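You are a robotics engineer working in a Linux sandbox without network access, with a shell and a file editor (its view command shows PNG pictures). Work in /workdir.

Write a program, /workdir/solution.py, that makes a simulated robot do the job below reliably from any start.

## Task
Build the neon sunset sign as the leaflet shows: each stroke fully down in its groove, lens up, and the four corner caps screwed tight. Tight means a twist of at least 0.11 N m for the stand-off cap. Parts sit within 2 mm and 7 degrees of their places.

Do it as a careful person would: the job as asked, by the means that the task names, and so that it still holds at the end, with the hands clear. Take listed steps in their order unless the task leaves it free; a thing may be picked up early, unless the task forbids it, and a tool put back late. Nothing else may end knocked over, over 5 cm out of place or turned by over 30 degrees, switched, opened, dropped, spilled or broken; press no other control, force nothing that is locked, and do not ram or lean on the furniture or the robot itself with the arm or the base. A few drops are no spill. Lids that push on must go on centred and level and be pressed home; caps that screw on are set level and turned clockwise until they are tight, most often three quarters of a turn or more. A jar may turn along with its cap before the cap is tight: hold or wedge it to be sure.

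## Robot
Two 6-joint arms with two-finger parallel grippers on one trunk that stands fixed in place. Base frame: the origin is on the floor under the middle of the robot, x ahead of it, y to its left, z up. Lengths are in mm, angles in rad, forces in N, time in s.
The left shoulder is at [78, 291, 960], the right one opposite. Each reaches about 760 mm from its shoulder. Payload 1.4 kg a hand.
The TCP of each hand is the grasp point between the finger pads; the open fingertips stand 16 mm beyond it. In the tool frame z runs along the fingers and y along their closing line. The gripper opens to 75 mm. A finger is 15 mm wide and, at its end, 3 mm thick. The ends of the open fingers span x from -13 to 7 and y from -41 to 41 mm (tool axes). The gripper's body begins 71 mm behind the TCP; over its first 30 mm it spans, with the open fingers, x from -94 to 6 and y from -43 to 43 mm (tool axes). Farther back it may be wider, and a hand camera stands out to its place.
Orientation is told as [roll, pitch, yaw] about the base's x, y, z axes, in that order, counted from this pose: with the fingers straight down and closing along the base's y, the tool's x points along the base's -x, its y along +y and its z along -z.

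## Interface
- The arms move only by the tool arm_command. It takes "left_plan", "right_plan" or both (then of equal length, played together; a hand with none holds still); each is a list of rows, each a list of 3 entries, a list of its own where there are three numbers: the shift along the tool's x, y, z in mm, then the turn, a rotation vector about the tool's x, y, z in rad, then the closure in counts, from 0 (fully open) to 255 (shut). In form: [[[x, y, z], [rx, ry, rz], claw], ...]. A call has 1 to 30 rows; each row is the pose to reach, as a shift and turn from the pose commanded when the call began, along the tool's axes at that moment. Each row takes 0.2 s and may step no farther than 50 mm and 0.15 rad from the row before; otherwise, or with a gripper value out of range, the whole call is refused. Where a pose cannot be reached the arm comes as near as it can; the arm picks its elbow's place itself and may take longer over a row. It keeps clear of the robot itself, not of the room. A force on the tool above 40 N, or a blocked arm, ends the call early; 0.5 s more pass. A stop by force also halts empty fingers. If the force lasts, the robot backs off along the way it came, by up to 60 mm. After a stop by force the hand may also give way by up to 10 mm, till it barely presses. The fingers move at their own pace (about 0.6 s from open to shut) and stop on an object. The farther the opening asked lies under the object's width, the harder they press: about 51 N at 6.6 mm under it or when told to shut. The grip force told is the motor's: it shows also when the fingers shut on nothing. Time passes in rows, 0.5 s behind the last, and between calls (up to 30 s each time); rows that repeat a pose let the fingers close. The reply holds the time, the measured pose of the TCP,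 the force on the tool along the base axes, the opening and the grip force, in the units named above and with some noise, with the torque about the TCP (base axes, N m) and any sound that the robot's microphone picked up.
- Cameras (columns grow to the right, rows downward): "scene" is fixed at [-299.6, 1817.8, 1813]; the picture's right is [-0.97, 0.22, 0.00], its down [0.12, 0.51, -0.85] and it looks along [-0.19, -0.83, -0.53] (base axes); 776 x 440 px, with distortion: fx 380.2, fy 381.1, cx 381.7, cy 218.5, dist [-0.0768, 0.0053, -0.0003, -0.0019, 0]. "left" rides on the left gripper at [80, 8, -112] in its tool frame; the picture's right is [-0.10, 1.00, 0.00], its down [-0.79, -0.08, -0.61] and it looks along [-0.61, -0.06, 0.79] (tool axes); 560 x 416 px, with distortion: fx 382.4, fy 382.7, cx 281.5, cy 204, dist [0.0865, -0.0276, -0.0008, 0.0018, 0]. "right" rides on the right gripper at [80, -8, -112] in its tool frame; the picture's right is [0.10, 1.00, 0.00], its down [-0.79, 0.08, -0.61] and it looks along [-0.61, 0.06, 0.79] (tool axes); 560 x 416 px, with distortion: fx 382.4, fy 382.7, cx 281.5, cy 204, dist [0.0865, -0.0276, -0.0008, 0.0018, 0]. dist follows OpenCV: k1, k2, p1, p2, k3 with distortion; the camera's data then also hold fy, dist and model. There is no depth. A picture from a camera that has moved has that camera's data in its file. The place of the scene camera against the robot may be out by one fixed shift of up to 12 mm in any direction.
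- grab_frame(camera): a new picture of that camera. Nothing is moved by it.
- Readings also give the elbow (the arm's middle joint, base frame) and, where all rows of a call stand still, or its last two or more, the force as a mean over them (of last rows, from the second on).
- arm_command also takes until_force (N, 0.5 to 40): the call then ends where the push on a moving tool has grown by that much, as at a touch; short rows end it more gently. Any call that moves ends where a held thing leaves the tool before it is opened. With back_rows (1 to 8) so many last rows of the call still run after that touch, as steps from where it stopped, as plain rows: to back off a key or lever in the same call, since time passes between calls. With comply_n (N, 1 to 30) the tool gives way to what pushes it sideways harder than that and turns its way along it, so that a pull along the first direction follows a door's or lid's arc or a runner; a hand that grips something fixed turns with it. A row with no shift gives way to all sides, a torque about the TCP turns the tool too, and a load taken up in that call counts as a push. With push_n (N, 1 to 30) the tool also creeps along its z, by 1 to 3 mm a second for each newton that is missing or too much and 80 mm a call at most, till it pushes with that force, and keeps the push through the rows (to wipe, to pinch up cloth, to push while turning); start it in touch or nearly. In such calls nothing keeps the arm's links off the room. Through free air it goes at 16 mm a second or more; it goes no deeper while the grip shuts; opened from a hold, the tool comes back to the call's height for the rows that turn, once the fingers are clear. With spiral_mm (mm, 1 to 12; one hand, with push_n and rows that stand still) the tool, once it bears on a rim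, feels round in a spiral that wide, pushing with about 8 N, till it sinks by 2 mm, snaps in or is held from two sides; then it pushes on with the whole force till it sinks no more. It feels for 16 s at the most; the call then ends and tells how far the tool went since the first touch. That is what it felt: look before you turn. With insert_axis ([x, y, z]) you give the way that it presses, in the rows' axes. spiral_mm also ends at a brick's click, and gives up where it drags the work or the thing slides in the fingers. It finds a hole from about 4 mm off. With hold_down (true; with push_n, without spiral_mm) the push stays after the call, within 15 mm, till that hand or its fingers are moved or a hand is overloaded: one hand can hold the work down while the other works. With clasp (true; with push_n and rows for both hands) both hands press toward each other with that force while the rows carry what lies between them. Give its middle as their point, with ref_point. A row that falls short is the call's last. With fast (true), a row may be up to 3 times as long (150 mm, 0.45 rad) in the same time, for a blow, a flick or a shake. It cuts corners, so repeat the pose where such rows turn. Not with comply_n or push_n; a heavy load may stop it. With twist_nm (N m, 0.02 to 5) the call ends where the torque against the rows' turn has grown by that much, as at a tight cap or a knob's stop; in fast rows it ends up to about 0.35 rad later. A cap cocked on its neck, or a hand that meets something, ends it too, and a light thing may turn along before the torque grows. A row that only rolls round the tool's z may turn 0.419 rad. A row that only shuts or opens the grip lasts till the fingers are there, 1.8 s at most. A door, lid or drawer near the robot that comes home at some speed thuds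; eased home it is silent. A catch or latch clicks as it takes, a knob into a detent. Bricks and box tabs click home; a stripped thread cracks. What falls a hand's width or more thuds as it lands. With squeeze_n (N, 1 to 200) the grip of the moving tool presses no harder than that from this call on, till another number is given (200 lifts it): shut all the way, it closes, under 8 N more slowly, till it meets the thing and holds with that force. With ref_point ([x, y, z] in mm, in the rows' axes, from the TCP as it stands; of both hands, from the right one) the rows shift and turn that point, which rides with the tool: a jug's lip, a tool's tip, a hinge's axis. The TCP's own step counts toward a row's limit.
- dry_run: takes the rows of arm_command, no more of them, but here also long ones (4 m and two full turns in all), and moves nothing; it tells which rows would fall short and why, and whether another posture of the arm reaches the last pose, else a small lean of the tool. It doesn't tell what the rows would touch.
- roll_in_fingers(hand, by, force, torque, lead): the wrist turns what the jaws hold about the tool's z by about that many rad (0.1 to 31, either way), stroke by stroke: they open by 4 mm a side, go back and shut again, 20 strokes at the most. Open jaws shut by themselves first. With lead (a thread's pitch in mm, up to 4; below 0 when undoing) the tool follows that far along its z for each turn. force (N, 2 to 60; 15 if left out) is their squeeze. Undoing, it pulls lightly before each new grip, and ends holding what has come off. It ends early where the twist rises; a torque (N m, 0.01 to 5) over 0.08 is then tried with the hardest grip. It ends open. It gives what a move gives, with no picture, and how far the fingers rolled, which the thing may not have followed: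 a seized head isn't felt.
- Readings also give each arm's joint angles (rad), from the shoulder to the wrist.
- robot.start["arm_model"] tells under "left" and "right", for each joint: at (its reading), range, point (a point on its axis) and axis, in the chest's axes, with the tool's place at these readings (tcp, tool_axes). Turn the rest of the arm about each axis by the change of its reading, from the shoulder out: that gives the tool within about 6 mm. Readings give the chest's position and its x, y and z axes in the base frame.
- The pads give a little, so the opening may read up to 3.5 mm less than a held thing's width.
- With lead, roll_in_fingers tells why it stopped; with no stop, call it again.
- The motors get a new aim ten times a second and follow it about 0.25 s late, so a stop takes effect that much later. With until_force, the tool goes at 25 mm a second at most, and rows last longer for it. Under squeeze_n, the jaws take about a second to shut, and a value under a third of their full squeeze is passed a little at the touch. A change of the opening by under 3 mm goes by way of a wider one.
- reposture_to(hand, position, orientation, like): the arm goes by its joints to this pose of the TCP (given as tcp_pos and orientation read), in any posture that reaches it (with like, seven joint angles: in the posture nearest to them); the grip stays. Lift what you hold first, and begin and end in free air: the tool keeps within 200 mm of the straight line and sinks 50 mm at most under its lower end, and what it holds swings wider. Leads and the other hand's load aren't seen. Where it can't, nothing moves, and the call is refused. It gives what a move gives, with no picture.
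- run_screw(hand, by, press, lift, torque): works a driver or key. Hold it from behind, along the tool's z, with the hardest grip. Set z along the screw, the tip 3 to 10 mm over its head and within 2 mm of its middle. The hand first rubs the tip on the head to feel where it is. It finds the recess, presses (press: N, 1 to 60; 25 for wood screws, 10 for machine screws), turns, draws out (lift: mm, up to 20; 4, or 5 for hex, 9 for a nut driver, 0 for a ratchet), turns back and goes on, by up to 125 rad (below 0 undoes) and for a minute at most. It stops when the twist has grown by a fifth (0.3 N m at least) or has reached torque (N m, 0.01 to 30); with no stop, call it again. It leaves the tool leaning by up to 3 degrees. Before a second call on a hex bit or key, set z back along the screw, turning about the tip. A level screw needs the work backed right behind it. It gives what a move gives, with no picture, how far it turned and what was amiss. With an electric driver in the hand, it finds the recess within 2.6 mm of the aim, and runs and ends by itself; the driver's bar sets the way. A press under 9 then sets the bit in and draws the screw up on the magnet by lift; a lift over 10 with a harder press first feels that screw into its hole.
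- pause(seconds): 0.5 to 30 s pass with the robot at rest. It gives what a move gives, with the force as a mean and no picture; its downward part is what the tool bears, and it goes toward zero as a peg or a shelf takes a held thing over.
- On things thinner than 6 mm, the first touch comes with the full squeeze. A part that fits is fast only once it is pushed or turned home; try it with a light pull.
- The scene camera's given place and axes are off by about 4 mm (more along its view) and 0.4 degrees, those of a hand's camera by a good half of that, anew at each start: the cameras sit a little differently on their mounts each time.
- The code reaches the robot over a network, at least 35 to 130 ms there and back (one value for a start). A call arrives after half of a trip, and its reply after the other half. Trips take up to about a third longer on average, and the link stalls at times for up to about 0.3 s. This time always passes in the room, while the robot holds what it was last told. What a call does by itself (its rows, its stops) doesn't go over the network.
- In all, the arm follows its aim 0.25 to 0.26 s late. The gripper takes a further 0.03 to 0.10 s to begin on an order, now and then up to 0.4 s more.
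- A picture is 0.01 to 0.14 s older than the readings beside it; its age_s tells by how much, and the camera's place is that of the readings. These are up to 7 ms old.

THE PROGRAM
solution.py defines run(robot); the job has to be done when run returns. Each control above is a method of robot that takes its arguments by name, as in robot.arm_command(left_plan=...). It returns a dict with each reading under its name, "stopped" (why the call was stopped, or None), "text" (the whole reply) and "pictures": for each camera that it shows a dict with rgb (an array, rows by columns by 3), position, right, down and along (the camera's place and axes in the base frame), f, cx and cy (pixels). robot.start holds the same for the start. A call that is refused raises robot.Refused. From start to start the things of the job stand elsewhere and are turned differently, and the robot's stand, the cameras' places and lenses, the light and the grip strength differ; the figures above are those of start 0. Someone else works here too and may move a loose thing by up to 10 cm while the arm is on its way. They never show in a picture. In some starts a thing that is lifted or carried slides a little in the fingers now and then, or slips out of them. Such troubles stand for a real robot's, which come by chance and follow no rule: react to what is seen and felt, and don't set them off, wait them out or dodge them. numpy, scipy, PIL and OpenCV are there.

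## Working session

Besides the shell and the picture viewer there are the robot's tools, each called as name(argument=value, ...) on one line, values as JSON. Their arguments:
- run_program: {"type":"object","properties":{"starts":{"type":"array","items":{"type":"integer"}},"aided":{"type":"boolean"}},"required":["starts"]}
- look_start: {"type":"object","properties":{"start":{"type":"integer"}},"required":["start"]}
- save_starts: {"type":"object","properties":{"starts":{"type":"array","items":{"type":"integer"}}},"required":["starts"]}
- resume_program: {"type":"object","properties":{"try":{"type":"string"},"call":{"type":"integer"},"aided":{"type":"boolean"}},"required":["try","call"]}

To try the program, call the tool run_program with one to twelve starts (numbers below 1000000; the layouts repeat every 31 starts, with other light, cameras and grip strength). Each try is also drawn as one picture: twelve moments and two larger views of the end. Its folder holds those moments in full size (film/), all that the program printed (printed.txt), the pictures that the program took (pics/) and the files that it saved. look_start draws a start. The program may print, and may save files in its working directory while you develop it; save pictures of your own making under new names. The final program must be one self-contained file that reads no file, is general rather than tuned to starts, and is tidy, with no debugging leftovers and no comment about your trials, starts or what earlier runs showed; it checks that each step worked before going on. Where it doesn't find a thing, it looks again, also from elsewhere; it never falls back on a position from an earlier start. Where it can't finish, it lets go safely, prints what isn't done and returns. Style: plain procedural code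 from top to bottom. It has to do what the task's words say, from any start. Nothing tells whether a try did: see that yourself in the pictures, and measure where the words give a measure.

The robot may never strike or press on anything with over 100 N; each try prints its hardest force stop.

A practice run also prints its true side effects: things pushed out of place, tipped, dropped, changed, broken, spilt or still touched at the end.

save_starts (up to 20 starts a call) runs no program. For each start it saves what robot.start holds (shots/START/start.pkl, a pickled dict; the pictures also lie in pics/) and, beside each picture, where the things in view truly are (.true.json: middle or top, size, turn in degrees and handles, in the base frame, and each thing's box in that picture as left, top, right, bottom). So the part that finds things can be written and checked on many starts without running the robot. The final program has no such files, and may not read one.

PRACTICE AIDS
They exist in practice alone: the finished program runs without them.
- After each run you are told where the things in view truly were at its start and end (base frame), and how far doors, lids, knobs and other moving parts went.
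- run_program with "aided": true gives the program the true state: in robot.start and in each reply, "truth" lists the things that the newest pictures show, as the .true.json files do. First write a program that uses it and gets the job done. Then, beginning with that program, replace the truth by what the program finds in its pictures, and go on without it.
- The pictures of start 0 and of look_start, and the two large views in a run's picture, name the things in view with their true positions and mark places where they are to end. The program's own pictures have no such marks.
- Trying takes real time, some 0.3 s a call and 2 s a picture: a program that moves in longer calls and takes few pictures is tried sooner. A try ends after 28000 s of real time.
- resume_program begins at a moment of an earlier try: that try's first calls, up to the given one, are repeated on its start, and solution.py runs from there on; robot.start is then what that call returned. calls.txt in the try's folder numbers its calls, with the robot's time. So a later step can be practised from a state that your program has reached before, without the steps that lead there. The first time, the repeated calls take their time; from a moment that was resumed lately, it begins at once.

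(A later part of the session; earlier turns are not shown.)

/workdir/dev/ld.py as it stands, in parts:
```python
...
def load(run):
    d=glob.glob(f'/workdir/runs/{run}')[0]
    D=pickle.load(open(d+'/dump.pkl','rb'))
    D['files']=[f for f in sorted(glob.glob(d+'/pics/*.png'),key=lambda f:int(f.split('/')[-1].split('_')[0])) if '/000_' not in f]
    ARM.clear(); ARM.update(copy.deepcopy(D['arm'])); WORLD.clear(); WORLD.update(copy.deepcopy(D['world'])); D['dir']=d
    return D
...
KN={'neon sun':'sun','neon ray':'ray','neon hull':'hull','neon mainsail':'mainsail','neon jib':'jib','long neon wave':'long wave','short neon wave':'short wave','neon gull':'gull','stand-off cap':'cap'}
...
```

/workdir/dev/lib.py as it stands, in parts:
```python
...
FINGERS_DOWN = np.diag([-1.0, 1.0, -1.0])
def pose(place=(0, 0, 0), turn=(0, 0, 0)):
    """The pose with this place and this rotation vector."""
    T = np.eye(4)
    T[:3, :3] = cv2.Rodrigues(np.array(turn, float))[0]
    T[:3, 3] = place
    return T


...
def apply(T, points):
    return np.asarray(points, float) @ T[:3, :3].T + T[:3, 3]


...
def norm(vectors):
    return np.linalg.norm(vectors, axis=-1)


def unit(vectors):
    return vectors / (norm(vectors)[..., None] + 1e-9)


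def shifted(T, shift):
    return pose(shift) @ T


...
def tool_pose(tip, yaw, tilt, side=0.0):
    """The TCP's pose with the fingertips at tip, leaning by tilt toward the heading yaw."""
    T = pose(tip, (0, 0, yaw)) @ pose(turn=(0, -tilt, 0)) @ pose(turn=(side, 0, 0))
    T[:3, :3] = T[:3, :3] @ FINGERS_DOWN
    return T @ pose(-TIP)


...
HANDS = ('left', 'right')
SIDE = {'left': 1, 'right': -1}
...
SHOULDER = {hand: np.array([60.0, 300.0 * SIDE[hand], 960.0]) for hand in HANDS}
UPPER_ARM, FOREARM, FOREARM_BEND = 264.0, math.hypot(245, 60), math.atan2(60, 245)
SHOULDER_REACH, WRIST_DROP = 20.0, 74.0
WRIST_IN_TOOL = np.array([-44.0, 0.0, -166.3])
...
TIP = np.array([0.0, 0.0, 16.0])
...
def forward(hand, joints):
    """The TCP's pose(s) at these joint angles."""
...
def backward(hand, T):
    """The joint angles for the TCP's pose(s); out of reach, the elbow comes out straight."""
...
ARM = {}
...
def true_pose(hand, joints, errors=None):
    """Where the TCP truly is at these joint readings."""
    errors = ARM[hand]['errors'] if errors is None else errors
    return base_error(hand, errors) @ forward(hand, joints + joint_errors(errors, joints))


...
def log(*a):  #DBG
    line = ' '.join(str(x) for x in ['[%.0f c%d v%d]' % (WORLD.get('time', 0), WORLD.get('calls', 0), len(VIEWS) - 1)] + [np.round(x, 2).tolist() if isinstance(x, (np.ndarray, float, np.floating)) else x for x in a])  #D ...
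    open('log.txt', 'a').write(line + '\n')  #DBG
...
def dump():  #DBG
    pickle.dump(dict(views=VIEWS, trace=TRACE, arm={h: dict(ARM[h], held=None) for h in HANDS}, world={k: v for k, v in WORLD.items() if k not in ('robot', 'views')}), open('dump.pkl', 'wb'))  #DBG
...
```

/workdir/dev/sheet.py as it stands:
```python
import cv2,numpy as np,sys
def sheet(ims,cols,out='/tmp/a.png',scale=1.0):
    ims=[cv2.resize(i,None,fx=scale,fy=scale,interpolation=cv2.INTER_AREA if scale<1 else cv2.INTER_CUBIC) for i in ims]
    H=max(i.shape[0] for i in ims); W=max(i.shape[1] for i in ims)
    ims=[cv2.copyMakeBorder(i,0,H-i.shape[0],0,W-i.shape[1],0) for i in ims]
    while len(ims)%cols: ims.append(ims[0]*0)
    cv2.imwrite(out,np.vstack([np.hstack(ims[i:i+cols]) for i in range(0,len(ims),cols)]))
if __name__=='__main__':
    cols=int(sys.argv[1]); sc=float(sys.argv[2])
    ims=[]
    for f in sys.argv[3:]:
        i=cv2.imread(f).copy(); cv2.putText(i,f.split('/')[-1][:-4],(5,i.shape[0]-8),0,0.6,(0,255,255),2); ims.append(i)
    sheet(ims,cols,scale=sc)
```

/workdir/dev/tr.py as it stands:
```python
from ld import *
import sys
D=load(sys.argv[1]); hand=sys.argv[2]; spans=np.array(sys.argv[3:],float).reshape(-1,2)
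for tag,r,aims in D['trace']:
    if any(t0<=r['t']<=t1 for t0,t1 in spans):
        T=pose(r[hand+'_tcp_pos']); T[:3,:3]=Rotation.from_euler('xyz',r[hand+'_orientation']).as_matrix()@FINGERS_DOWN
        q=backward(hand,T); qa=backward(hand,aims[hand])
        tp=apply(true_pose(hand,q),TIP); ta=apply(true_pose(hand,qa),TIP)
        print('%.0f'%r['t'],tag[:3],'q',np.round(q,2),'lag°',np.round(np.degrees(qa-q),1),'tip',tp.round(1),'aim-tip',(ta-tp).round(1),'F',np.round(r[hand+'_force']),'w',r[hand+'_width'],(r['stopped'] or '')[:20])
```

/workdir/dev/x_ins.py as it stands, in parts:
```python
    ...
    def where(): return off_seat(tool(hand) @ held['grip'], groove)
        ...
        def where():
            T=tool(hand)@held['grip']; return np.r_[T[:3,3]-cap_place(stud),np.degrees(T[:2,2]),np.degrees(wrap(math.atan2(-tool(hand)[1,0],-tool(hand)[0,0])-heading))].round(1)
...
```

```bash
cd /workdir/dev; sed -n 1,365p src/p1_geom.py | sed -n 60,250p
```

```text
def norm(vectors):
    return np.linalg.norm(vectors, axis=-1)


def unit(vectors):
    return vectors / (norm(vectors)[..., None] + 1e-9)


def shifted(T, shift):
    return pose(shift) @ T


def raised(T, height):
    return shifted(T, (0, 0, height))


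def turned(T, turn, about):
    """The pose T turned by a rotation vector (base axes) about a point."""
    return pose(about, turn) @ pose(-np.asarray(about, float)) @ T


def blend(A, B, share):
    step = inverse(A) @ B
    return A @ pose(step[:3, 3] * share, turn_of(step) * share)


def tool_pose(tip, yaw, tilt, side=0.0):
    """The TCP's pose with the fingertips at tip, leaning by tilt toward the heading yaw."""
    T = pose(tip, (0, 0, yaw)) @ pose(turn=(0, -tilt, 0)) @ pose(turn=(side, 0, 0))
    T[:3, :3] = T[:3, :3] @ FINGERS_DOWN
    return T @ pose(-TIP)


# ---------------------------------------------------------------- the kit

TABLE_Z = 740.0
BOARD_Z = 770.0
BOARD_HALF = np.array([170.0, 120.0])
GROOVE_DEPTH = 4.4
GROOVE_HALF_WIDTH = 4.5
STUDS = np.array([[-153.0, -103.0], [153.0, -103.0], [-153.0, 103.0], [153.0, 103.0]])
STUD_RADIUS, STUD_HEIGHT = 3.0, 9.7
CAP_RADIUS, CAP_TOP_RADIUS, CAP_HEIGHT = 11.4, 9.5, 14.0
STROKE_HEIGHT = 15.0
PROFILE = np.array([[3.2, 0], [4, 1.3], [4, 11], [3.46, 13], [2, 14.46], [0, 15],
                    [-2, 14.46], [-3.46, 13], [-4, 11], [-4, 1.3], [-3.2, 0]])
SUNK_PROFILE = np.vstack([[[3.9, 3.7], [4, 3.9]], PROFILE[2:-2], [[-4, 3.9], [-3.9, 3.7]]])


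def rounded(corners, radius):
    """A polyline with its corners rounded."""
    corners = np.array(corners, float)
    line = [corners[0]]
    for a, b, c in zip(corners, corners[1:], corners[2:]):
        u, v = unit(a - b), unit(c - b)
        half = math.acos(u @ v) / 2
        middle = b + unit(u + v) * radius / math.sin(half)
        first = b + u * radius / math.tan(half) - middle
        sweep = (2 * half - math.pi) * np.sign(u[0] * v[1] - u[1] * v[0])
        angles = math.atan2(first[1], first[0]) + np.linspace(0, sweep, 9)
        line += list(middle + radius * np.c_[np.cos(angles), np.sin(angles)])
    return np.array(line + [corners[-1]])


def wave(half_length, swing):
    x = np.linspace(-1, 1, 41)
    return np.c_[half_length * x, swing * np.sin(math.pi * x)]


def arc(radius):
    angles = np.linspace(math.pi + 0.012, -0.012, 41)
    return radius * np.c_[np.cos(angles), np.sin(angles)]


# Each groove's middle line; its stroke is half a millimetre shorter at either end.
LINES = {
    'sun': arc(35.9),
    'ray': np.array([[-17.5, 0], [17.5, 0]]),
    'hull': rounded([[-13.3, 22.5], [0, 0], [64.05, 0], [81.2, 21.85]], 9.9),
    'mainsail': rounded([[0, 74.45], [0, 0], [53.95, 0], [21.75, 58.35]], 7.3),
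    'jib': rounded([[40.25, 60.4], [0, 0], [38.45, 0]], 7.1),
    'long wave': wave(40.35, 4.85),
    'short wave': wave(28.35, 3.4),
    'gull': rounded([[-21.45, 16.2], [0, 0], [21.45, 16.2]], 9.3),
}
LINE_MIDDLES = {kind: (line.min(0) + line.max(0)) / 2 for kind, line in LINES.items()}
REVERSIBLE = ('ray', 'long wave', 'short wave')

# The grooves in the leaflet's order: kind, x, y and degrees in the board's frame.
GROOVES = [
    ('sun', -65.9, -20.0, 0.1),
    ('ray', -134.45, 2.3, 162), ('ray', -108.25, 38.35, 126), ('ray', -65.9, 52.05, 90),
    ('ray', -23.6, 38.3, 54), ('ray', 2.55, 2.3, 18),
    ('hull', 59.25, -35.0, 0.4), ('mainsail', 96.05, 8.0, 0), ('jib', 36.05, 8.0, 0),
    ('long wave', -99.8, -63.95, -0.35), ('long wave', 0.15, -63.95, -0.35),
    ('long wave', 100.1, -63.95, -0.35),
    ('short wave', -49.95, -97.95, -0.45), ('short wave', 49.95, -97.95, -0.45),
    ('gull', -110.65, 79.2, 8.1), ('gull', 6.5, 77.2, -10.0),
]


def line_length(kind):
    return norm(np.diff(LINES[kind], axis=0)).sum()


def along_line(kind, distances):
    """Points and tangents at these distances along a stroke, about the stroke's middle."""
    line = LINES[kind] - LINE_MIDDLES[kind]
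    run = np.r_[0, np.cumsum(norm(np.diff(line, axis=0)))]

    def at(d):
        return np.c_[np.interp(d, run, line[:, 0]), np.interp(d, run, line[:, 1])]

    return at(distances), unit(at(distances + 1.0) - at(distances - 1.0))


def seat_of(groove):
    """The pose, in the board's frame, of a stroke that is fully down in this groove."""
    kind, x, y, degrees = GROOVES[groove]
    return flat_pose(x, y, -GROOVE_DEPTH, math.radians(degrees)) @ pose((*LINE_MIDDLES[kind], 0))


def stroke_mesh(kind, profile=PROFILE, spacing=2.5):
    """Rings of surface points along a stroke; the stroke's foot is at z = 0."""
    length = line_length(kind)
    points, tangents = along_line(kind, np.linspace(0.5, length - 0.5, int(length / spacing)))
    across = tangents[:, ::-1] * [-1, 1]
    flat = points[:, None] + across[:, None] * profile[None, :, :1]
    return np.dstack([flat, np.broadcast_to(profile[:, 1], flat.shape[:2])])


def board_edges():
    """Points, outward normals and groove numbers (-1: the rim) of the board's edges."""
    points, normals, owners = [], [], []
    for groove, (kind, *_) in enumerate(GROOVES):
        length, seat = line_length(kind), seat_of(groove)
        middle, tangents = along_line(kind, np.linspace(2, length - 2, int(length / 3)))
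        across = tangents[:, ::-1] * [-1, 1]
        ends, outward = along_line(kind, np.array([0, length]))
        outward = outward * [[-1], [1]]
        beside = 1.3 * outward[:, ::-1] * [-1, 1]
        local = np.vstack([middle + GROOVE_HALF_WIDTH * across, middle - GROOVE_HALF_WIDTH * across,
                           ends + beside, ends - beside])
        points.append(local @ seat[:2, :2].T + seat[:2, 3])
        normals.append(np.vstack([across, -across, outward, outward]) @ seat[:2, :2].T)
        owners += [groove] * len(local)
    run = np.linspace(-0.97, 0.97, 40)[:, None]
    for normal in np.array([[1.0, 0], [-1, 0], [0, 1], [0, -1]]):
        points.append((normal + run * normal[::-1]) * BOARD_HALF)
        normals.append(np.tile(normal, (len(run), 1)))
        owners += [-1] * len(run)
    return np.vstack(points), np.vstack(normals), np.array(owners)


def round_mesh(radius, height, count=16):
    angles = np.linspace(0, 2 * math.pi, count, endpoint=False)
    return np.array([np.c_[radius * np.cos(angles), radius * np.sin(angles), np.full(count, z)] for z in (0, height)])


KINDS = [*LINES, 'cap']
MESHES = {**{kind: stroke_mesh(kind) for kind in LINES}, 'cap': round_mesh(CAP_RADIUS, CAP_HEIGHT - 1)}
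# A ray or a cap that has toppled lies with its top toward y.
FALLS = {'ray': pose((0, -STROKE_HEIGHT / 2, 4), (-math.pi / 2, 0, 0)),
         'cap': pose((0, -CAP_HEIGHT / 2, CAP_RADIUS), (-math.pi / 2, 0, 0))}
MESHES.update({'fallen ' + kind: apply(fall, MESHES[kind]) for kind, fall in FALLS.items()})
MESHES['stud'] = round_mesh(STUD_RADIUS, STUD_HEIGHT - 0.5)
EDGE_POINTS, EDGE_NORMALS, EDGE_OWNERS = board_edges()

# ---------------------------------------------------------------- the arms

HANDS = ('left', 'right')
SIDE = {'left': 1, 'right': -1}
OTHER = {'left': 'right', 'right': 'left'}
SHOULDER = {hand: np.array([60.0, 300.0 * SIDE[hand], 960.0]) for hand in HANDS}
UPPER_ARM, FOREARM, FOREARM_BEND = 264.0, math.hypot(245, 60), math.atan2(60, 245)
SHOULDER_REACH, WRIST_DROP = 20.0, 74.0
WRIST_IN_TOOL = np.array([-44.0, 0.0, -166.3])
JOINT_LOW = np.array([-2.58, -1.535, 0.035, -1.535, 0.035, -2.059])
JOINT_HIGH = np.array([3.01, 2.059, 3.054, 1.535, 3.106, 2.059])
STRAIGHTEST_ELBOW = 0.41
JOINT_STIFFNESS = np.array([80.0, 80.0, 80.0, 10.0, 10.0, 10.0])
TIP = np.array([0.0, 0.0, 16.0])
FULL_OPENING = 75.0
# The plate that carries the arms, and the corners of the hand by which the robot keeps clear of it.
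PLATE_FRONT, PLATE_HALF_WIDTH, PLATE_TOP = 173.0, 450.0, 842.0
HAND_CORNERS = np.array([(x, y, z, 1.0) for x in (-92, 2) for y in (-34, 34) for z in (-71, -86, -101)]
                        + [(x, y, z, 1.0) for x in (75, 100) for y in (-24, 24) for z in (-100, -134)])


def camera_mount(hand):
    T = pose((79.6, 7.8 * SIDE[hand], -112.2))
```

```bash
cd /workdir/dev; python3 tr.py 029_start33 right 600 622 | cut -c1-200; sed -n 290,304p ../runs/029_start33/log.txt | cut -c1-160; sed -n 250,365p src/p1_geom.py
```

```text
601 dri q [-0.09  1.22  0.69  0.58  1.28 -0.49] lag° [-0.1 -1.1  0.8 -0.2 -0.3 -0.1] tip [ 674.8 -330.6  780.9] aim-tip [ 0.7 -0.1  7.4] F [ 9. -1.  0.] w 19.2 
606 dri q [-0.09  1.16  0.88  0.44  1.28 -0.49] lag° [-0.1 -0.7  0.  -0.  -0.3  0.2] tip [ 666.9 -332.6  766.7] aim-tip [ 2.1 -0.7  6.9] F [ 4. -0. -1.] w 19.2 
610 dri q [-0.08  1.25  0.58  0.74  1.32 -0.5 ] lag° [ 0.   0.9 -2.4  2.   0.1 -0.3] tip [ 660.8 -333.6  786.6] aim-tip [-0.9 -0.1  1.9] F [-8.  2. -1.] w 19.2 
614 dri q [-0.08  1.31  0.58  0.77  1.32 -0.51] lag° [ 0.1  9.8 -9.9  8.4  0.2 -0.4] tip [ 642.3 -330.9  749. ] aim-tip [-27.9   2.5 -48.8] F [ 4. -1. -1.] w 19.2 stopped in row 6 (ri
617 dri q [-0.08  1.19  0.55  0.95  1.32 -0.51] lag° [-0.1  2.8 -4.4  0.6 -0.1 -0.1] tip [ 628.2 -329.4  820.3] aim-tip [ 8.2 -1.2 -4.3] F [-13.   2.  -3.] w 19.2 
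618 anc q [-0.08  1.22  0.61  0.95  1.32 -0.51] lag° [-0.   0.6 -7.7  0.6 -0.  -0.1] tip [ 608.1 -327.5  783. ] aim-tip [28.3 -3.1 33. ] F [-28.   3.  -4.] w 19.2 
619 dri q [-0.08  1.24  0.58  0.96  1.32 -0.51] lag° [  3.5 -13.3  13.9  -5.8  14.3  27.1] tip [ 609.5 -328.2  781.7] aim-tip [-7.9  8.6 54.1] F [ 7. -0. -1.] w 0.0 stopped in row 2 (ri
[607 c356 v98]   settle [-1.01, -0.68, -2.64] [0.21, 0.2, -0.18] [2.0, -1.0, 7.0]
[607 c357 v99]   refit ray [-5.86, -0.36, 0.06] 0.68 46 0.92 0.34
[607 c357 v99] PLAN ray ('right', 2.3, [665.0, -331.0, 741.0], 'tilt', 29, 'skew', 0, '')
[611 c359 v99]   calm [-1.41, 0.23, -0.67] 0.58
[612 c361 v100]   refit ray [10.47, 0.15, 0.08] 0.56 35 0.7 0.7
[612 c361 v100]   settle [10.93, -0.24, -22.57] [-0.23, 0.16, 0.82] [0.0, -0.0, 2.0]
[614 c362 v100] TEXT stopped in row 6 (right hand): the force on the tool passed its limit at 40 N (the readings are from after the stop); the commanded pose is
[614 c362 v100] STOPPED stopped in row 6 (right hand): the force on the tool passed its limit at 40 N (the readings are from after the stop); the commanded pose
[615 c363 v100]   calm [-4.68, 0.41, -3.93] 0.55
[616 c365 v101]   take_in ray []
[616 c365 v101] SEARCH ray [675.92, -331.17, 740.72]
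[619 c368 v101] TEXT stopped in row 2 (right hand): the force on the tool passed its limit at 40 N (the readings are from after the stop); the commanded pose is
[619 c368 v101] STOPPED stopped in row 2 (right hand): the force on the tool passed its limit at 40 N (the readings are from after the stop); the commanded pose
[620 c369 v101]   calm [-4.38, 0.89, -11.06] 0.56
[622 c371 v102]   take_in ray [('ray', [684.0, -329.0, 740.0], 0.94)]
    T = pose((79.6, 7.8 * SIDE[hand], -112.2))
    ahead = unit(np.array([-0.6092, -0.0597 * SIDE[hand], 0.7907]))
    right = np.array([-0.0975 * SIDE[hand], 0.9952, 0.0])
    right = unit(right - ahead * (ahead @ right))
    T[:3, :3] = np.c_[right, np.cross(ahead, right), ahead]
    return T


MOUNT = {hand: camera_mount(hand) for hand in HANDS}


def forward(hand, joints):
    """The TCP's pose(s) at these joint angles."""
    q, s = np.asarray(joints, float), SIDE[hand]
    heading, elbow = -s * q[..., 0], q[..., 1] + q[..., 2] - FOREARM_BEND
    pitch = q[..., 1] + q[..., 2] + q[..., 3] - math.pi
    out = (SHOULDER_REACH + UPPER_ARM * np.sin(q[..., 1]) + FOREARM * np.sin(elbow)
           - WRIST_DROP * np.sin(pitch))
    up = UPPER_ARM * np.cos(q[..., 1]) + FOREARM * np.cos(elbow) - WRIST_DROP * np.cos(pitch)
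    wrist = np.stack([pitch, s * (q[..., 4] - math.pi / 2), s * q[..., 5]], -1)
    axes = (Rotation.from_rotvec(heading[..., None] * [0, 0, 1])
            * Rotation.from_euler('YXZ', wrist)).as_matrix() @ FINGERS_DOWN
    T = np.zeros(q.shape[:-1] + (4, 4))
    T[..., :3, :3], T[..., 3, 3] = axes, 1
    T[..., :3, 3] = (SHOULDER[hand] + np.stack([out * np.cos(heading), out * np.sin(heading), up], -1)
                     - axes @ WRIST_IN_TOOL)
    return T


def backward(hand, T):
    """The joint angles for the TCP's pose(s); out of reach, the elbow comes out straight."""
    s, axes = SIDE[hand], T[..., :3, :3] @ FINGERS_DOWN
    wrist = T[..., :3, 3] + T[..., :3, :3] @ WRIST_IN_TOOL - SHOULDER[hand]
    heading = np.arctan2(wrist[..., 1], wrist[..., 0])
    cos, sin = np.cos(heading)[..., None], np.sin(heading)[..., None]
    ahead = cos * axes[..., 0, :] + sin * axes[..., 1, :]
    beside = cos * axes[..., 1, :] - sin * axes[..., 0, :]
    pitch = np.arctan2(ahead[..., 2], axes[..., 2, 2])
    out = np.hypot(wrist[..., 0], wrist[..., 1]) - SHOULDER_REACH + WRIST_DROP * np.sin(pitch)
    up = wrist[..., 2] + WRIST_DROP * np.cos(pitch)
    span = np.hypot(out, up)
    at_shoulder = (UPPER_ARM ** 2 + span ** 2 - FOREARM ** 2) / (2 * UPPER_ARM * span)
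    at_elbow = (UPPER_ARM ** 2 + FOREARM ** 2 - span ** 2) / (2 * UPPER_ARM * FOREARM)
    shoulder = math.pi / 2 - np.arctan2(up, out) - np.arccos(np.clip(at_shoulder, -1, 1))
    elbow = math.pi + FOREARM_BEND - np.arccos(np.clip(at_elbow, -1, 1))
    return np.stack([-s * heading, shoulder, elbow, pitch - shoulder - elbow + math.pi,
                     math.pi / 2 - s * np.arcsin(np.clip(beside[..., 2], -1, 1)),
                     s * np.arctan2(beside[..., 0], beside[..., 1])], -1)


# ---------------------------------------------------------------- what is known

# An arm's errors: six joint offsets, its base's shift, its camera's shift and turn, the sag of
# three joints and its base's lean.
ERROR_SPREAD = np.r_[np.radians([2, 2, 2, 4, 4, 6]), [2, 2, 2], [2.5, 2.5, 2.5],
                     np.radians([0.3, 0.3, 0.3]), np.radians([0.15, 0.3, 0.2, 0.4])]
USUAL_SAG = np.radians([0.22, 0.35, 0.25])
USUAL_LEAN = math.radians(-0.75)
WRIST_PLAY = math.radians(0.1)

ARM = {}
WORLD = {}


def joint_errors(errors, joints):
    """How far the joints truly stand from their readings."""
    q = np.asarray(joints, float)
    upper, fore = np.sin(q[..., 1]), np.sin(q[..., 1] + q[..., 2] - FOREARM_BEND)
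    wrist = np.sin(q[..., 1] + q[..., 2] + q[..., 3]) + 0.12 * np.cos(q[..., 5])
    sideways = np.cos(q[..., 4]) - 0.25 * np.sin(q[..., 5])
    off = np.zeros(q.shape) + errors[:6]
    off[..., 1:4] += (errors[15:18] + USUAL_SAG) * np.stack(
        [1.3 * upper + fore + 0.3 * wrist - 1.7, 1.7 * fore + 0.6 * wrist - 1.6, 1.6 * wrist], -1)
    off[..., 3] += WRIST_PLAY * np.tanh(wrist / 0.07)
    off[..., 4] += WRIST_PLAY * np.tanh(sideways / 0.08)
    return off


def base_error(hand, errors):
    return turned(pose(errors[6:9]), (0, errors[18] + USUAL_LEAN, 0), SHOULDER[hand])


def true_pose(hand, joints, errors=None):
    """Where the TCP truly is at these joint readings."""
    errors = ARM[hand]['errors'] if errors is None else errors
    return base_error(hand, errors) @ forward(hand, joints + joint_errors(errors, joints))


def true_joints(hand, T):
    return backward(hand, inverse(base_error(hand, ARM[hand]['errors'])) @ T)


def readings_of(hand, joints):
    errors = ARM[hand]['errors']
    return joints - joint_errors(errors, joints - joint_errors(errors, joints - errors[:6]))


def readings_for(hand, T):
    """The joint readings at which the TCP truly has the pose(s) T."""
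    return readings_of(hand, true_joints(hand, T))


def true_mount(hand, errors=None):
    errors = ARM[hand]['errors'] if errors is None else errors
    return shifted(MOUNT[hand], errors[9:12]) @ pose(turn=errors[12:15])


def ease(hand, T):
    """The room, in rad, that the joints have at the pose(s) T; below 0 it is out of reach."""
    joints = true_joints(hand, T)
    read = readings_of(hand, joints)
    room = np.minimum(read - JOINT_LOW, JOINT_HIGH - read).min(-1)
    elbow = np.minimum(read[..., 2], joints[..., 2])
    x, y, z, _ = np.moveaxis(forward(hand, read) @ HAND_CORNERS.T, -2, 0)
    gap = np.max([x - PLATE_FRONT, np.abs(y) - PLATE_HALF_WIDTH, z - PLATE_TOP - 12], 0).min(-1)
    return np.min([room - 0.05, (elbow - 0.42) / 2, (2.75 - elbow) / 2, (gap - 2) / 120], 0)
```

```bash
cd /workdir/dev; cat > t.py <<'E'
from ld import *
import sys
rows=[]
for run in sorted(glob.glob('/workdir/runs/029_*')):
    D=pickle.load(open(run+'/dump.pkl','rb'))
    L=open(run+'/log.txt').read().split('\n')
    pts=[]
    for l in L:
        m=re.match(r'\[(\d+) c\d+ v(\d+)\]   refit ([a-z ]+) \[(.*?)\] (\S+) (\S+) (\S+)',l)
        if not m or float(m[7])<0.6 or 'fallen' in m[3]: continue
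        i=int(m[2]); v=D['views'][i]; kind=m[3]; d=np.array(eval(m[4]))
        ARM.clear(); ARM.update(v['state']['arm'])
        tip=apply(true_pose(v['hand'],v['joints']),TIP)
        th=[t for t in v['state']['world']['things'] if t['kind']==kind]
        if not th: continue
        t=min(th,key=lambda t:norm((t['pose'][:3,3]-tip)[:2]))
        p=t['pose'][:3,3]+d
        tr=[x for x in v['truth'] or [] if KN.get(x['name'])==kind]
        if not tr or kind not in ('ray','cap','long wave','short wave'): continue
        x=min(tr,key=lambda x:norm(np.array(x['centre'][:2])-p[:2]))
        if norm(np.array(x['centre'][:2])-p[:2])>45: continue
        pts.append((v['hand']=='left',*v['joints'],*p[:2],*x['centre'][:2]))
    P=np.array(pts,float)
    A=P[:,7:9];B=P[:,9:11]; g=P[:,3]>0.95
    a,b=A[g]-A[g].mean(0),B[g]-B[g].mean(0)
    th=np.arctan2((a[:,0]*b[:,1]-a[:,1]*b[:,0]).sum(),(a*b).sum()); R=np.array([[np.cos(th),-np.sin(th)],[np.sin(th),np.cos(th)]])
    res=(A-A[g].mean(0))@R.T+B[g].mean(0)-B
    rad=unit(A-np.c_[np.full(len(A),60),np.where(P[:,0],300,-300)])
    r=(res*rad).sum(1)
    for k in range(len(P)): rows.append((int(run.split('start')[1]),P[k,0],P[k,3],P[k,4],r[k]))
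    o=np.argsort(P[:,3])[:7]
    print(run[-2:],'rms',r[g].std().round(1),[(int(P[k,0]),P[k,3].round(2).item(),r[k].round(1).item()) for k in o], np.degrees(D['arm']['left']['errors'][1:4]).round(1),np.degrees(D['arm']['right']['errors'][1:4]).round(1))
R=np.array(rows)
for lo,hi in zip((0.4,0.55,0.7,0.85,1.0,1.2,1.5,1.8,2.1),(0.55,0.7,0.85,1.0,1.2,1.5,1.8,2.1,3)):
    s=(R[:,2]>=lo)&(R[:,2]<hi); print(lo,s.sum(),R[s,4].mean().round(1),R[s,4].std().round(1))
E
python3 t.py
```

```text
31 rms 1.0 [(1, 0.35, 5.2), (1, 0.55, 2.8), (0, 0.55, -1.4), (1, 1.01, -1.2), (1, 1.02, -1.5), (0, 1.34, -0.4), (0, 1.35, -0.1)] [ 0.3  0.5 -3. ] [ 1.4  0.4 -0.3]
32 rms 0.6 [(1, 0.62, -0.1), (1, 0.64, -0.1), (0, 0.74, 4.5), (0, 0.77, 3.9), (1, 0.79, -0.6), (1, 0.8, -0.3), (1, 0.85, -0.3)] [ 0.6 -0.1 -2.2] [1.5 0.2 3.8]
33 rms 0.7 [(0, 0.54, 21.3), (0, 0.58, 12.4), (0, 0.59, 11.3), (0, 0.61, 11.3), (0, 0.62, 11.9), (0, 0.71, 7.7), (1, 0.72, 1.6)] [ 0.7 -0.   2.8] [1.2 0.4 5. ]
34 rms 0.8 [(1, 0.62, -2.1), (1, 0.62, -1.6), (0, 0.74, -2.6), (0, 0.78, -2.3), (1, 0.82, 1.7), (1, 0.82, 1.6), (0, 1.08, -1.8)] [ 1.3 -0.2 -1.3] [ 1.9 -0.3 -0.2]
35 rms 0.7 [(0, 0.69, 0.8), (1, 0.83, -0.0), (1, 0.88, -0.3), (1, 0.91, 0.6), (1, 0.97, 0.0), (0, 1.01, -0.5), (0, 1.05, -0.7)] [0.6 0.5 0.3] [ 0.8  0.2 -2.7]
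37 rms 0.8 [(0, 0.59, 7.9), (0, 0.6, 6.8), (0, 0.74, 0.7), (0, 0.74, 0.8), (0, 0.94, -0.0), (0, 0.97, -0.8), (1, 1.27, 0.0)] [ 1.  -0.1  0.6] [1.2 0.3 3.3]
38 rms 0.5 [(1, 0.83, -1.0), (1, 0.9, -1.0), (0, 1.19, 0.2), (0, 1.22, 0.2), (1, 1.44, 0.5), (1, 1.46, 0.3), (1, 1.5, 0.4)] [ 1.2  0.1 -2.6] [ 1.   0.1 -0.8]
40 rms 0.8 [(1, 0.64, 0.5), (1, 0.71, -1.4), (1, 0.73, -1.5), (1, 0.75, 0.7), (1, 1.08, -1.1), (1, 1.1, -1.0), (0, 1.53, -0.0)] [ 0.6 -0.1 -1.3] [0.6 0.2 1. ]
42 rms 1.0 [(0, 0.53, 1.6), (0, 0.55, 3.7), (0, 0.56, 0.4), (1, 0.79, -0.7), (1, 0.86, -0.7), (1, 0.91, 0.5), (0, 0.92, -1.2)] [ 1.1 -0.6  2.7] [ 0.9 -0.2  2.1]
43 rms 1.1 [(0, 0.4, 7.9), (1, 0.54, -1.7), (1, 0.54, -1.0), (1, 0.57, -0.4), (1, 0.58, -1.4), (0, 0.58, 3.0), (0, 0.62, 2.8)] [ 0.4 -0.1 -1.6] [ 1.6 -1.2 -3. ]
44 rms 0.5 [(0, 0.68, 1.9), (0, 0.71, 1.4), (0, 0.87, 1.7), (0, 0.88, 1.8), (0, 0.9, 1.3), (0, 0.96, 0.2), (1, 0.97, -0.2)] [ 1.3 -0.1  2.5] [ 0.6  0.  -1.9]
57 rms 0.9 [(0, 0.63, -3.0), (0, 0.65, -3.6), (1, 0.7, 0.3), (1, 0.74, 0.5), (1, 0.9, 1.8), (1, 0.9, 1.4), (1, 0.94, 1.7)] [ 0.8  0.2 -6.7] [ 1.6 -0.1  0.1]
0.4 7 4.9 7.3
0.55 24 2.5 4.9
0.7 25 0.8 2.2
0.85 32 0.2 1.0
1.0 19 -0.7 0.9
1.2 48 -0.3 0.9
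1.5 103 0.2 0.7
1.8 61 0.4 0.7
2.1 53 0.7 0.6
```

```bash
cd /workdir/dev; cat > t.py <<'E'
from ld import *
for run,hand in (('029_start33','right'),('029_start37','right'),('029_start43','left'),('029_start57','right')):
    D=load(run); R=[]
    for tag,r,aims in D['trace']:
        T=pose(r[hand+'_tcp_pos']); T[:3,:3]=Rotation.from_euler('xyz',r[hand+'_orientation']).as_matrix()@FINGERS_DOWN
        q=backward(hand,T); j=np.array(r[hand+'_joint angles'])
        R.append(np.r_[q,np.delete(j,2)-q,j[2],r['t']])
    R=np.array(R); print(run,np.degrees(D['arm'][hand]['errors'][:6]).round(1),D['arm'][hand]['errors'][6:12].round(1),np.degrees(D['arm'][hand]['errors'][12:]).round(2))
    for lo,hi in zip((0.3,0.55,0.62,0.7,0.85,1.0,1.5),(0.55,0.62,0.7,0.85,1.0,1.5,3)):
        s=(R[:,2]>=lo)&(R[:,2]<hi)
        if s.any(): print(lo,s.sum(),np.degrees(np.median(R[s,6:13],0)).round(2),np.degrees(R[s,6:13].std(0)).round(2))
E
python3 t.py; sed -n 1,125p src/p6_survey.py | grep -n "def \|SURVEY" 
```

```text
029_start33 [-1.   1.2  0.4  5.   0.4  3. ] [ 0.3  0.1 -3.4  0.3  2.9 -0.7] [-0.19 -0.09 -0.18 -0.09  0.12  0.26 -0.58]
0.3 2 [ 0.    0.21 -0.39  0.16 -0.07  0.    0.  ] [0.03 0.01 0.12 0.05 0.03 0.   0.  ]
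0.55 21 [-0.01 -0.01 -0.03  0.   -0.   -0.02  0.  ] [0.03 0.14 0.28 0.17 0.06 0.05 0.  ]
0.62 2 [-0.01 -0.04  0.07 -0.12  0.01 -0.01  0.  ] [0.02 0.05 0.05 0.04 0.07 0.02 0.  ]
0.7 14 [-0.    0.01 -0.01  0.   -0.    0.01  0.  ] [0.04 0.1  0.19 0.12 0.05 0.05 0.  ]
0.85 55 [-0.    0.01 -0.03  0.02 -0.02 -0.    0.  ] [0.04 0.07 0.13 0.1  0.05 0.05 0.  ]
1.0 108 [ 0.01  0.01 -0.    0.    0.01  0.01  0.  ] [0.03 0.06 0.11 0.08 0.05 0.05 0.  ]
1.5 613 [-0.    0.02 -0.01  0.    0.05  0.01  0.  ] [0.05 0.05 0.05 0.05 0.05 0.06 0.  ]
029_start37 [-1.3  1.2  0.3  3.3 -0.8  0.9] [ 0.3  0.7 -2.   2.6 -1.1  0.5] [-0.22 -0.09 -0.03 -0.07 -0.02  0.14 -0.47]
0.3 9 [-0.03 -0.09  0.11 -0.03 -0.02 -0.03  0.  ] [0.03 0.18 0.37 0.24 0.05 0.05 0.  ]
0.55 3 [ 0.01 -0.06  0.06 -0.06 -0.04  0.05  0.  ] [0.01 0.12 0.23 0.15 0.02 0.03 0.  ]
0.62 6 [-0.   -0.02  0.    0.03  0.06 -0.02  0.  ] [0.04 0.11 0.16 0.11 0.06 0.05 0.  ]
0.7 14 [-0.01  0.02  0.05  0.03 -0.   -0.03  0.  ] [0.03 0.08 0.13 0.1  0.06 0.05 0.  ]
0.85 13 [ 0.   -0.03 -0.06  0.    0.02  0.01  0.  ] [0.03 0.08 0.11 0.07 0.04 0.05 0.  ]
1.0 150 [-0.01  0.01  0.    0.01  0.    0.    0.  ] [0.04 0.06 0.1  0.09 0.05 0.05 0.  ]
1.5 492 [-0.01 -0.   -0.   -0.    0.   -0.02  0.  ] [0.05 0.05 0.05 0.06 0.05 0.06 0.  ]
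029_start43 [-1.2  0.4 -0.1 -1.6 -0.2  0.3] [ 0.2  0.2  0.4 -2.1  0.5  3.1] [-0.01 -0.07 -0.08 -0.04 -0.05  0.03  0.4 ]
0.3 6 [-0.01 -0.05  0.1  -0.02 -0.01 -0.03  0.  ] [0.03 0.1  0.16 0.12 0.06 0.05 0.  ]
0.55 8 [-0.01 -0.   -0.02 -0.01  0.03 -0.01  0.  ] [0.02 0.11 0.2  0.14 0.05 0.05 0.  ]
0.62 1 [-0.    0.07 -0.15  0.11  0.05  0.06  0.  ] [0. 0. 0. 0. 0. 0. 0.]
0.7 14 [-0.03  0.01  0.01  0.    0.03  0.01  0.  ] [0.05 0.07 0.14 0.1  0.05 0.05 0.  ]
0.85 17 [-0.    0.   -0.01  0.02  0.   -0.01  0.  ] [0.03 0.06 0.1  0.11 0.05 0.04 0.  ]
1.0 314 [-0.    0.    0.    0.01 -0.   -0.01  0.  ] [0.04 0.06 0.1  0.09 0.05 0.05 0.  ]
1.5 669 [-0.01  0.   -0.   -0.02  0.   -0.    0.  ] [0.05 0.05 0.05 0.06 0.05 0.06 0.  ]
029_start57 [-3.   1.6 -0.1  0.1 -1.9  3.1] [ 0.7 -3.3 -0.8 -1.1  0.3  2. ] [-0.3   0.06  0.05 -0.06  0.02  0.03 -0.62]
0.62 5 [-0.01 -0.02 -0.02  0.02  0.03 -0.03  0.  ] [0.01 0.04 0.13 0.07 0.03 0.03 0.  ]
0.7 99 [-0.    0.02 -0.01  0.02 -0.01  0.    0.  ] [0.04 0.09 0.14 0.1  0.06 0.05 0.  ]
0.85 32 [-0.01  0.    0.01  0.01  0.01 -0.02  0.  ] [0.04 0.08 0.13 0.1  0.05 0.05 0.  ]
1.0 234 [-0.01  0.   -0.01  0.01  0.01  0.    0.  ] [0.04 0.06 0.09 0.08 0.05 0.05 0.  ]
1.5 1727 [-0.01  0.    0.   -0.    0.    0.    0.  ] [0.05 0.05 0.05 0.05 0.05 0.06 0.  ]
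5:SURVEY = [(228, 335, 975, 60, 10), (228, 280, 945, 40, -10), (228, 445, 945, -20, 0), (228, 335, 945, -40, 0),
14:def begin(robot):
28:def refreshed(view):
35:def board_known():
39:def sight_board(view):
54:def levelled(T, level):
58:def off_board(view):
60:    def test(place):
66:def on_open_table(place):
71:def sightings(views):
73:    def line_of(fit):
92:def survey():
98:        for spot in SURVEY:
```

```bash
cd /workdir/dev; cat > t.py <<'E'
from ld import *
import sys
for run in ('33','37','57','31'):
    run='/workdir/runs/029_start'+run
    D=pickle.load(open(run+'/dump.pkl','rb'))
    L=open(run+'/log.txt').read().split('\n')
    pts=[]
    for l in L:
        m=re.match(r'\[(\d+) c\d+ v(\d+)\]   refit ([a-z ]+) \[(.*?)\] (\S+) (\S+) (\S+)',l)
        if not m or float(m[7])<0.6 or 'fallen' in m[3]: continue
        i=int(m[2]); v=D['views'][i]; kind=m[3]; d=np.array(eval(m[4]))
        ARM.clear(); ARM.update(v['state']['arm'])
        tip=apply(true_pose(v['hand'],v['joints']),TIP); rt=apply(forward(v['hand'],v['joints']),TIP)
        th=[t for t in v['state']['world']['things'] if t['kind']==kind]
        if not th: continue
        t=min(th,key=lambda t:norm((t['pose'][:3,3]-tip)[:2]))
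        p=t['pose'][:3,3]+d
        tr=[x for x in v['truth'] or [] if KN.get(x['name'])==kind]
        if not tr or kind not in ('ray','cap','long wave','short wave'): continue
        x=min(tr,key=lambda x:norm(np.array(x['centre'][:2])-p[:2]))
        if norm(np.array(x['centre'][:2])-p[:2])>45: continue
        e=(tip-p)[:2]+x['centre'][:2]-rt[:2]
        rad=unit((rt-SHOULDER[v['hand']])[:2])
        pts.append((v['hand']=='left',v['joints'][2],e@rad,e@[-rad[1],rad[0]],(tip-rt)[2],np.degrees(v['joints'][1:4].sum()-math.pi)))
    P=np.array(pts,float); print(run[-2:])
    for h in (0,1):
        Q=P[P[:,0]==h]; Q=Q[np.argsort(Q[:,1])]
        print(h,' '.join('%.2f:(%.0f,%.0f,%.0f|%.0f)'%tuple(q[1:]) for q in Q[::max(1,len(Q)//14)]))
E
python3 t.py
```

```text
33
0 0.54:(-27,3,-13|-28) 0.58:(-18,5,-15|-32) 0.59:(-16,4,-16|-34) 0.61:(-17,3,-16|-33) 0.62:(-17,3,-16|-33) 0.71:(-12,5,-18|-37) 0.82:(-7,5,-18|-38) 0.88:(-7,5,-18|-38) 0.89:(-5,6,-18|-38) 1.40:(-1,-5,-6|-9) 1.40:(-1,-5,-5|-8) 1.83:(-5,2,-4|-14) 1.85:(-4,3,-4|-13) 2.16:(-1,9,-0|-1) 2.17:(-1,11,-0|-1) 2.17:(-7,6,-5|-9) 2.19:(-7,7,-4|-9)
1 0.72:(-5,-0,-4|-16) 0.74:(-5,-1,-4|-15) 1.72:(-3,-3,-2|-11) 1.75:(-2,-2,-1|-10) 1.81:(-3,-4,-1|-11) 1.82:(-2,-4,-1|-11) 2.09:(-3,-4,0|-2) 2.10:(-3,-6,0|-3) 2.26:(-9,12,-5|-15) 2.29:(-8,12,-5|-14) 2.56:(-3,-10,-1|-2) 2.58:(-3,-10,-1|-3)
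37
0 0.59:(-10,12,-4|-1) 0.60:(-9,11,-5|-4) 0.74:(-2,3,-17|-49) 0.74:(-2,3,-17|-49) 0.94:(-3,4,-9|-26) 0.97:(-3,4,-9|-26) 1.48:(-2,4,-6|-19) 1.50:(-4,1,-4|-8) 1.53:(-2,4,-6|-19) 1.53:(-4,-0,-3|-8) 1.57:(-12,-16,-7|-12) 1.62:(-13,-16,-7|-12) 1.65:(-4,4,-5|-13) 1.69:(-3,5,-5|-12) 1.92:(-5,14,-1|-4) 1.92:(-4,-6,-0|-4) 1.95:(-4,14,-1|-4) 2.33:(-3,12,-1|-4) 2.36:(-2,12,-0|-4)
1 1.27:(0,-1,-1|-1) 1.29:(0,-2,-1|-1) 1.36:(-2,1,-1|-9) 1.40:(-2,2,-1|-8) 1.41:(-1,6,-3|-9) 1.46:(-1,6,-3|-9) 1.54:(0,5,-4|-8) 1.65:(-0,-1,-1|-5) 1.66:(1,2,-0|-3) 1.68:(-0,-1,-1|-5) 1.69:(1,1,-0|-3) 2.31:(-2,-1,0|-14) 2.34:(-2,-1,0|-14)
57
0 0.63:(-1,-2,-5|-29) 0.65:(-0,-2,-5|-29) 1.05:(-2,-3,-4|-16) 1.09:(-2,-3,-4|-16) 1.52:(2,-1,-1|-3) 1.57:(2,-1,-1|-3) 1.81:(-0,0,-2|-1) 1.94:(-1,1,-2|14) 1.95:(-1,0,-2|14) 1.97:(2,-2,-1|0) 1.97:(2,-3,-1|1) 2.11:(1,-1,0|-0) 2.13:(1,-0,0|-0) 2.13:(1,-1,1|-0)
1 0.70:(10,-24,4|-21) 0.74:(10,-23,3|-20) 0.90:(-2,-1,5|-16) 0.90:(-2,-0,5|-16) 0.94:(-0,1,2|-6) 0.96:(-0,1,2|-5) 1.20:(11,-23,-2|6) 1.21:(10,-24,-2|7) 1.55:(1,-2,-1|6) 1.55:(2,4,4|-6) 1.56:(1,-5,0|-2) 1.56:(0,-1,-2|7) 1.57:(2,4,4|-6) 1.57:(7,-18,-5|6) 1.59:(1,-4,-0|-1) 1.65:(1,-3,2|4) 1.67:(2,10,-0|7) 1.67:(1,-3,2|4) 1.68:(2,10,-0|7) 1.71:(6,12,2|3) 1.74:(6,11,1|4) 2.22:(4,4,1|3) 2.23:(4,2,1|3)
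31
0 0.55:(3,-5,-8|-22) 1.34:(0,-1,-2|-8) 1.35:(-0,-1,-2|-8) 1.66:(3,-2,-1|0) 1.70:(3,-4,-0|1) 1.82:(4,1,0|-0) 1.87:(3,2,1|-0) 1.99:(3,3,-2|-12) 2.00:(3,2,-2|-11) 2.11:(2,3,1|-0) 2.13:(2,2,1|-0)
1 0.35:(-2,-0,2|-11) 0.55:(0,1,2|-11) 1.01:(9,-5,-1|-8) 1.02:(9,-5,-1|-7) 1.48:(0,-0,5|-27) 1.49:(0,0,0|3) 1.51:(1,0,6|-27) 1.52:(-3,2,0|2) 1.53:(0,1,0|3) 1.54:(-2,2,1|3) 1.56:(7,-6,0|-1) 1.58:(8,-5,0|-0) 1.77:(-2,-5,2|3) 1.80:(-2,-5,2|3) 1.84:(-2,4,2|-4) 1.88:(-2,4,2|-4) 2.16:(-2,1,2|-3) 2.19:(-1,1,2|-2)
```

```bash
cd /workdir/dev; cat > t.py <<'E'
from ld import *
import sys
def span(hand,T):
    s, axes = SIDE[hand], T[..., :3, :3] @ FINGERS_DOWN
    wrist = T[..., :3, 3] + T[..., :3, :3] @ WRIST_IN_TOOL - SHOULDER[hand]
    heading = np.arctan2(wrist[..., 1], wrist[..., 0])
    cos, sin = np.cos(heading)[..., None], np.sin(heading)[..., None]
    ahead = cos * axes[..., 0, :] + sin * axes[..., 1, :]
    pitch = np.arctan2(ahead[..., 2], axes[..., 2, 2])
    out = np.hypot(wrist[..., 0], wrist[..., 1]) - SHOULDER_REACH + WRIST_DROP * np.sin(pitch)
    up = wrist[..., 2] + WRIST_DROP * np.cos(pitch)
    return np.hypot(out, up)
print(UPPER_ARM+FOREARM)
allr=[]
for run in sorted(glob.glob('/workdir/runs/029_*')):
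    D=pickle.load(open(run+'/dump.pkl','rb'))
    L=open(run+'/log.txt').read().split('\n')
    pts=[]; ARM.update(D['arm'])
    r0=D['trace'][0][1]
    st=json.load(open(f'/workdir/shots/{int(run.split("start")[1])%31}/pics/000_left.json')) if 0 else None
    d={}
    for h in HANDS:
        T0=tool_pose((290,300*SIDE[h],970),0,0); q0=backward(h,T0)
        d[h]=(true_pose(h,q0)-T0)[:3,3]
    for l in L:
        m=re.match(r'\[(\d+) c\d+ v(\d+)\]   refit ([a-z ]+) \[(.*?)\] (\S+) (\S+) (\S+)',l)
        if not m or float(m[7])<0.6 or 'fallen' in m[3]: continue
        i=int(m[2]); v=D['views'][i]; kind=m[3]; dd=np.array(eval(m[4])); h=v['hand']
        T=true_pose(h,v['joints']); tip=apply(T,TIP)
        th=[t for t in v['state']['world']['things'] if t['kind']==kind]
        if not th: continue
        t=min(th,key=lambda t:norm((t['pose'][:3,3]-tip)[:2]))
        p=t['pose'][:3,3]+dd
        tr=[x for x in v['truth'] or [] if KN.get(x['name'])==kind]
        if not tr or kind not in ('ray','cap','long wave','short wave'): continue
        x=min(tr,key=lambda x:norm(np.array(x['centre'][:2])-p[:2]))
        if norm(np.array(x['centre'][:2])-p[:2])>45: continue
        W=shifted(T,(*(x['centre'][:2]-p[:2]),0))
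        pts.append((h=='left',v['joints'][2],span(h,forward(h,v['joints'])),span(h,W),span(h,shifted(T,-d[h])),*(p[:2]-x['centre'][:2])))
    P=np.array(pts,float); allr+=pts
    for k,h in enumerate(('right','left')):
        Q=P[P[:,0]==k]; Q=Q[np.argsort(Q[:,1])]; g=Q[:,1]>0.95
        print(run[-2:],h[0],'d',d[h].round(0),'off',Q[g,5:7].mean(0).round(0),'est-phys %.1f±%.1f'%((Q[g,4]-Q[g,3]).mean(),(Q[g,4]-Q[g,3]).std()),'read-phys %.1f'%(Q[g,2]-Q[g,3]).mean(),' '.join('%.2f:(%.0f,%.0f,%.0f)'%tuple(q[1:5]) for q in Q[:5] if q[1]<0.9))
E
python3 t.py
```

```text
516.2399651125888
31 r d [-0.  2. -0.] off [-0. -2.] est-phys 1.1±1.0 read-phys 0.6 0.55:(510,512,510)
31 l d [ 9.  1. -0.] off [ 8. -2.] est-phys 0.0±1.7 read-phys 9.5 0.35:(515,502,506) 0.55:(510,499,501)
32 r d [-17.  -9.   2.] off [-14. -13.] est-phys 1.6±4.4 read-phys -14.8 0.74:(500,515,518) 0.77:(498,513,515)
32 l d [ 8. -9. -1.] off [  7. -11.] est-phys 0.5±4.6 read-phys 7.7 0.62:(507,493,498) 0.64:(506,492,497) 0.79:(497,494,485) 0.80:(496,493,484) 0.85:(492,489,480)
33 r d [-23.  -2.   1.] off [-23.  -5.] est-phys 0.8±1.0 read-phys -19.1 0.54:(510,510,533) 0.58:(509,517,531) 0.59:(509,517,530) 0.61:(507,516,529) 0.62:(507,515,529)
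33 l d [-13.  -4.   1.] off [-11.  -4.] est-phys 1.3±2.7 read-phys -9.3 0.72:(501,511,513) 0.74:(500,509,512)
34 r d [ 2.  1. -0.] off [ 2. -1.] est-phys 0.3±0.7 read-phys 0.8 0.74:(500,501,499) 0.78:(497,498,496)
34 l d [ 5. -2.  1.] off [ 5. -1.] est-phys -1.1±1.4 read-phys 4.5 0.62:(507,503,501) 0.62:(507,502,500) 0.82:(495,489,487) 0.82:(495,489,487)
35 r d [ 9.  4. -1.] off [10.  7.] est-phys 1.1±2.5 read-phys 9.6 0.69:(503,501,498)
35 l d [-4.  4. -0.] off [-0.  5.] est-phys 2.3±2.3 read-phys -1.0 0.83:(494,497,497) 0.88:(490,493,493)
37 r d [-16.  -1.   1.] off [-15.  -5.] est-phys 0.3±1.3 read-phys -11.9 0.59:(508,513,521) 0.60:(508,515,521) 0.74:(500,513,515) 0.74:(500,513,515)
37 l d [-3. -2.  1.] off [-4. -5.] est-phys -0.3±1.6 read-phys -3.0 
38 r d [ 2. -3. -0.] off [ 2. -3.] est-phys 0.5±1.2 read-phys 2.6 
38 l d [10. -2. -0.] off [10. -4.] est-phys 1.0±0.9 read-phys 10.1 0.83:(494,484,484) 0.90:(489,479,479)
40 r d [ -6. -10.   1.] off [-3. -8.] est-phys 2.1±2.4 read-phys -5.6 
40 l d [  5. -10.  -0.] off [  5. -10.] est-phys 0.1±1.6 read-phys 6.6 0.64:(506,502,503) 0.71:(502,499,492) 0.73:(501,498,491) 0.75:(499,495,497)
42 r d [-9.  0.  2.] off [-8.  0.] est-phys 0.8±1.1 read-phys -6.8 0.53:(511,517,519) 0.55:(510,515,519) 0.56:(510,517,518)
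42 l d [-9.  1.  3.] off [-8.  2.] est-phys 0.7±0.8 read-phys -9.4 0.79:(497,502,501) 0.86:(491,496,496)
43 r d [17.  3.  3.] off [18.  7.] est-phys 0.7±1.5 read-phys 13.4 0.40:(515,490,498) 0.58:(509,490,492) 0.62:(507,489,491) 0.62:(507,491,490) 0.68:(504,486,488)
43 l d [6. 4. 0.] off [7. 7.] est-phys 0.4±1.6 read-phys 5.6 0.54:(511,503,504) 0.54:(510,505,504) 0.57:(509,501,503) 0.58:(509,503,502) 0.82:(495,491,495)
44 r d [ 7.  6. -1.] off [7. 8.] est-phys 1.8±4.0 read-phys 7.3 0.68:(504,493,498) 0.71:(502,492,497) 0.87:(491,489,484) 0.88:(490,486,483)
44 l d [-11.   8.   1.] off [-8. 11.] est-phys 1.4±1.6 read-phys -10.8 
57 r d [-0. -8. -0.] off [  1. -13.] est-phys 0.9±1.6 read-phys -0.7 0.63:(507,509,507) 0.65:(506,509,506)
57 l d [26. -9.  0.] off [ 26. -14.] est-phys 0.8±3.6 read-phys 24.5 0.70:(503,489,482) 0.74:(500,485,479) 0.90:(488,459,461)
```

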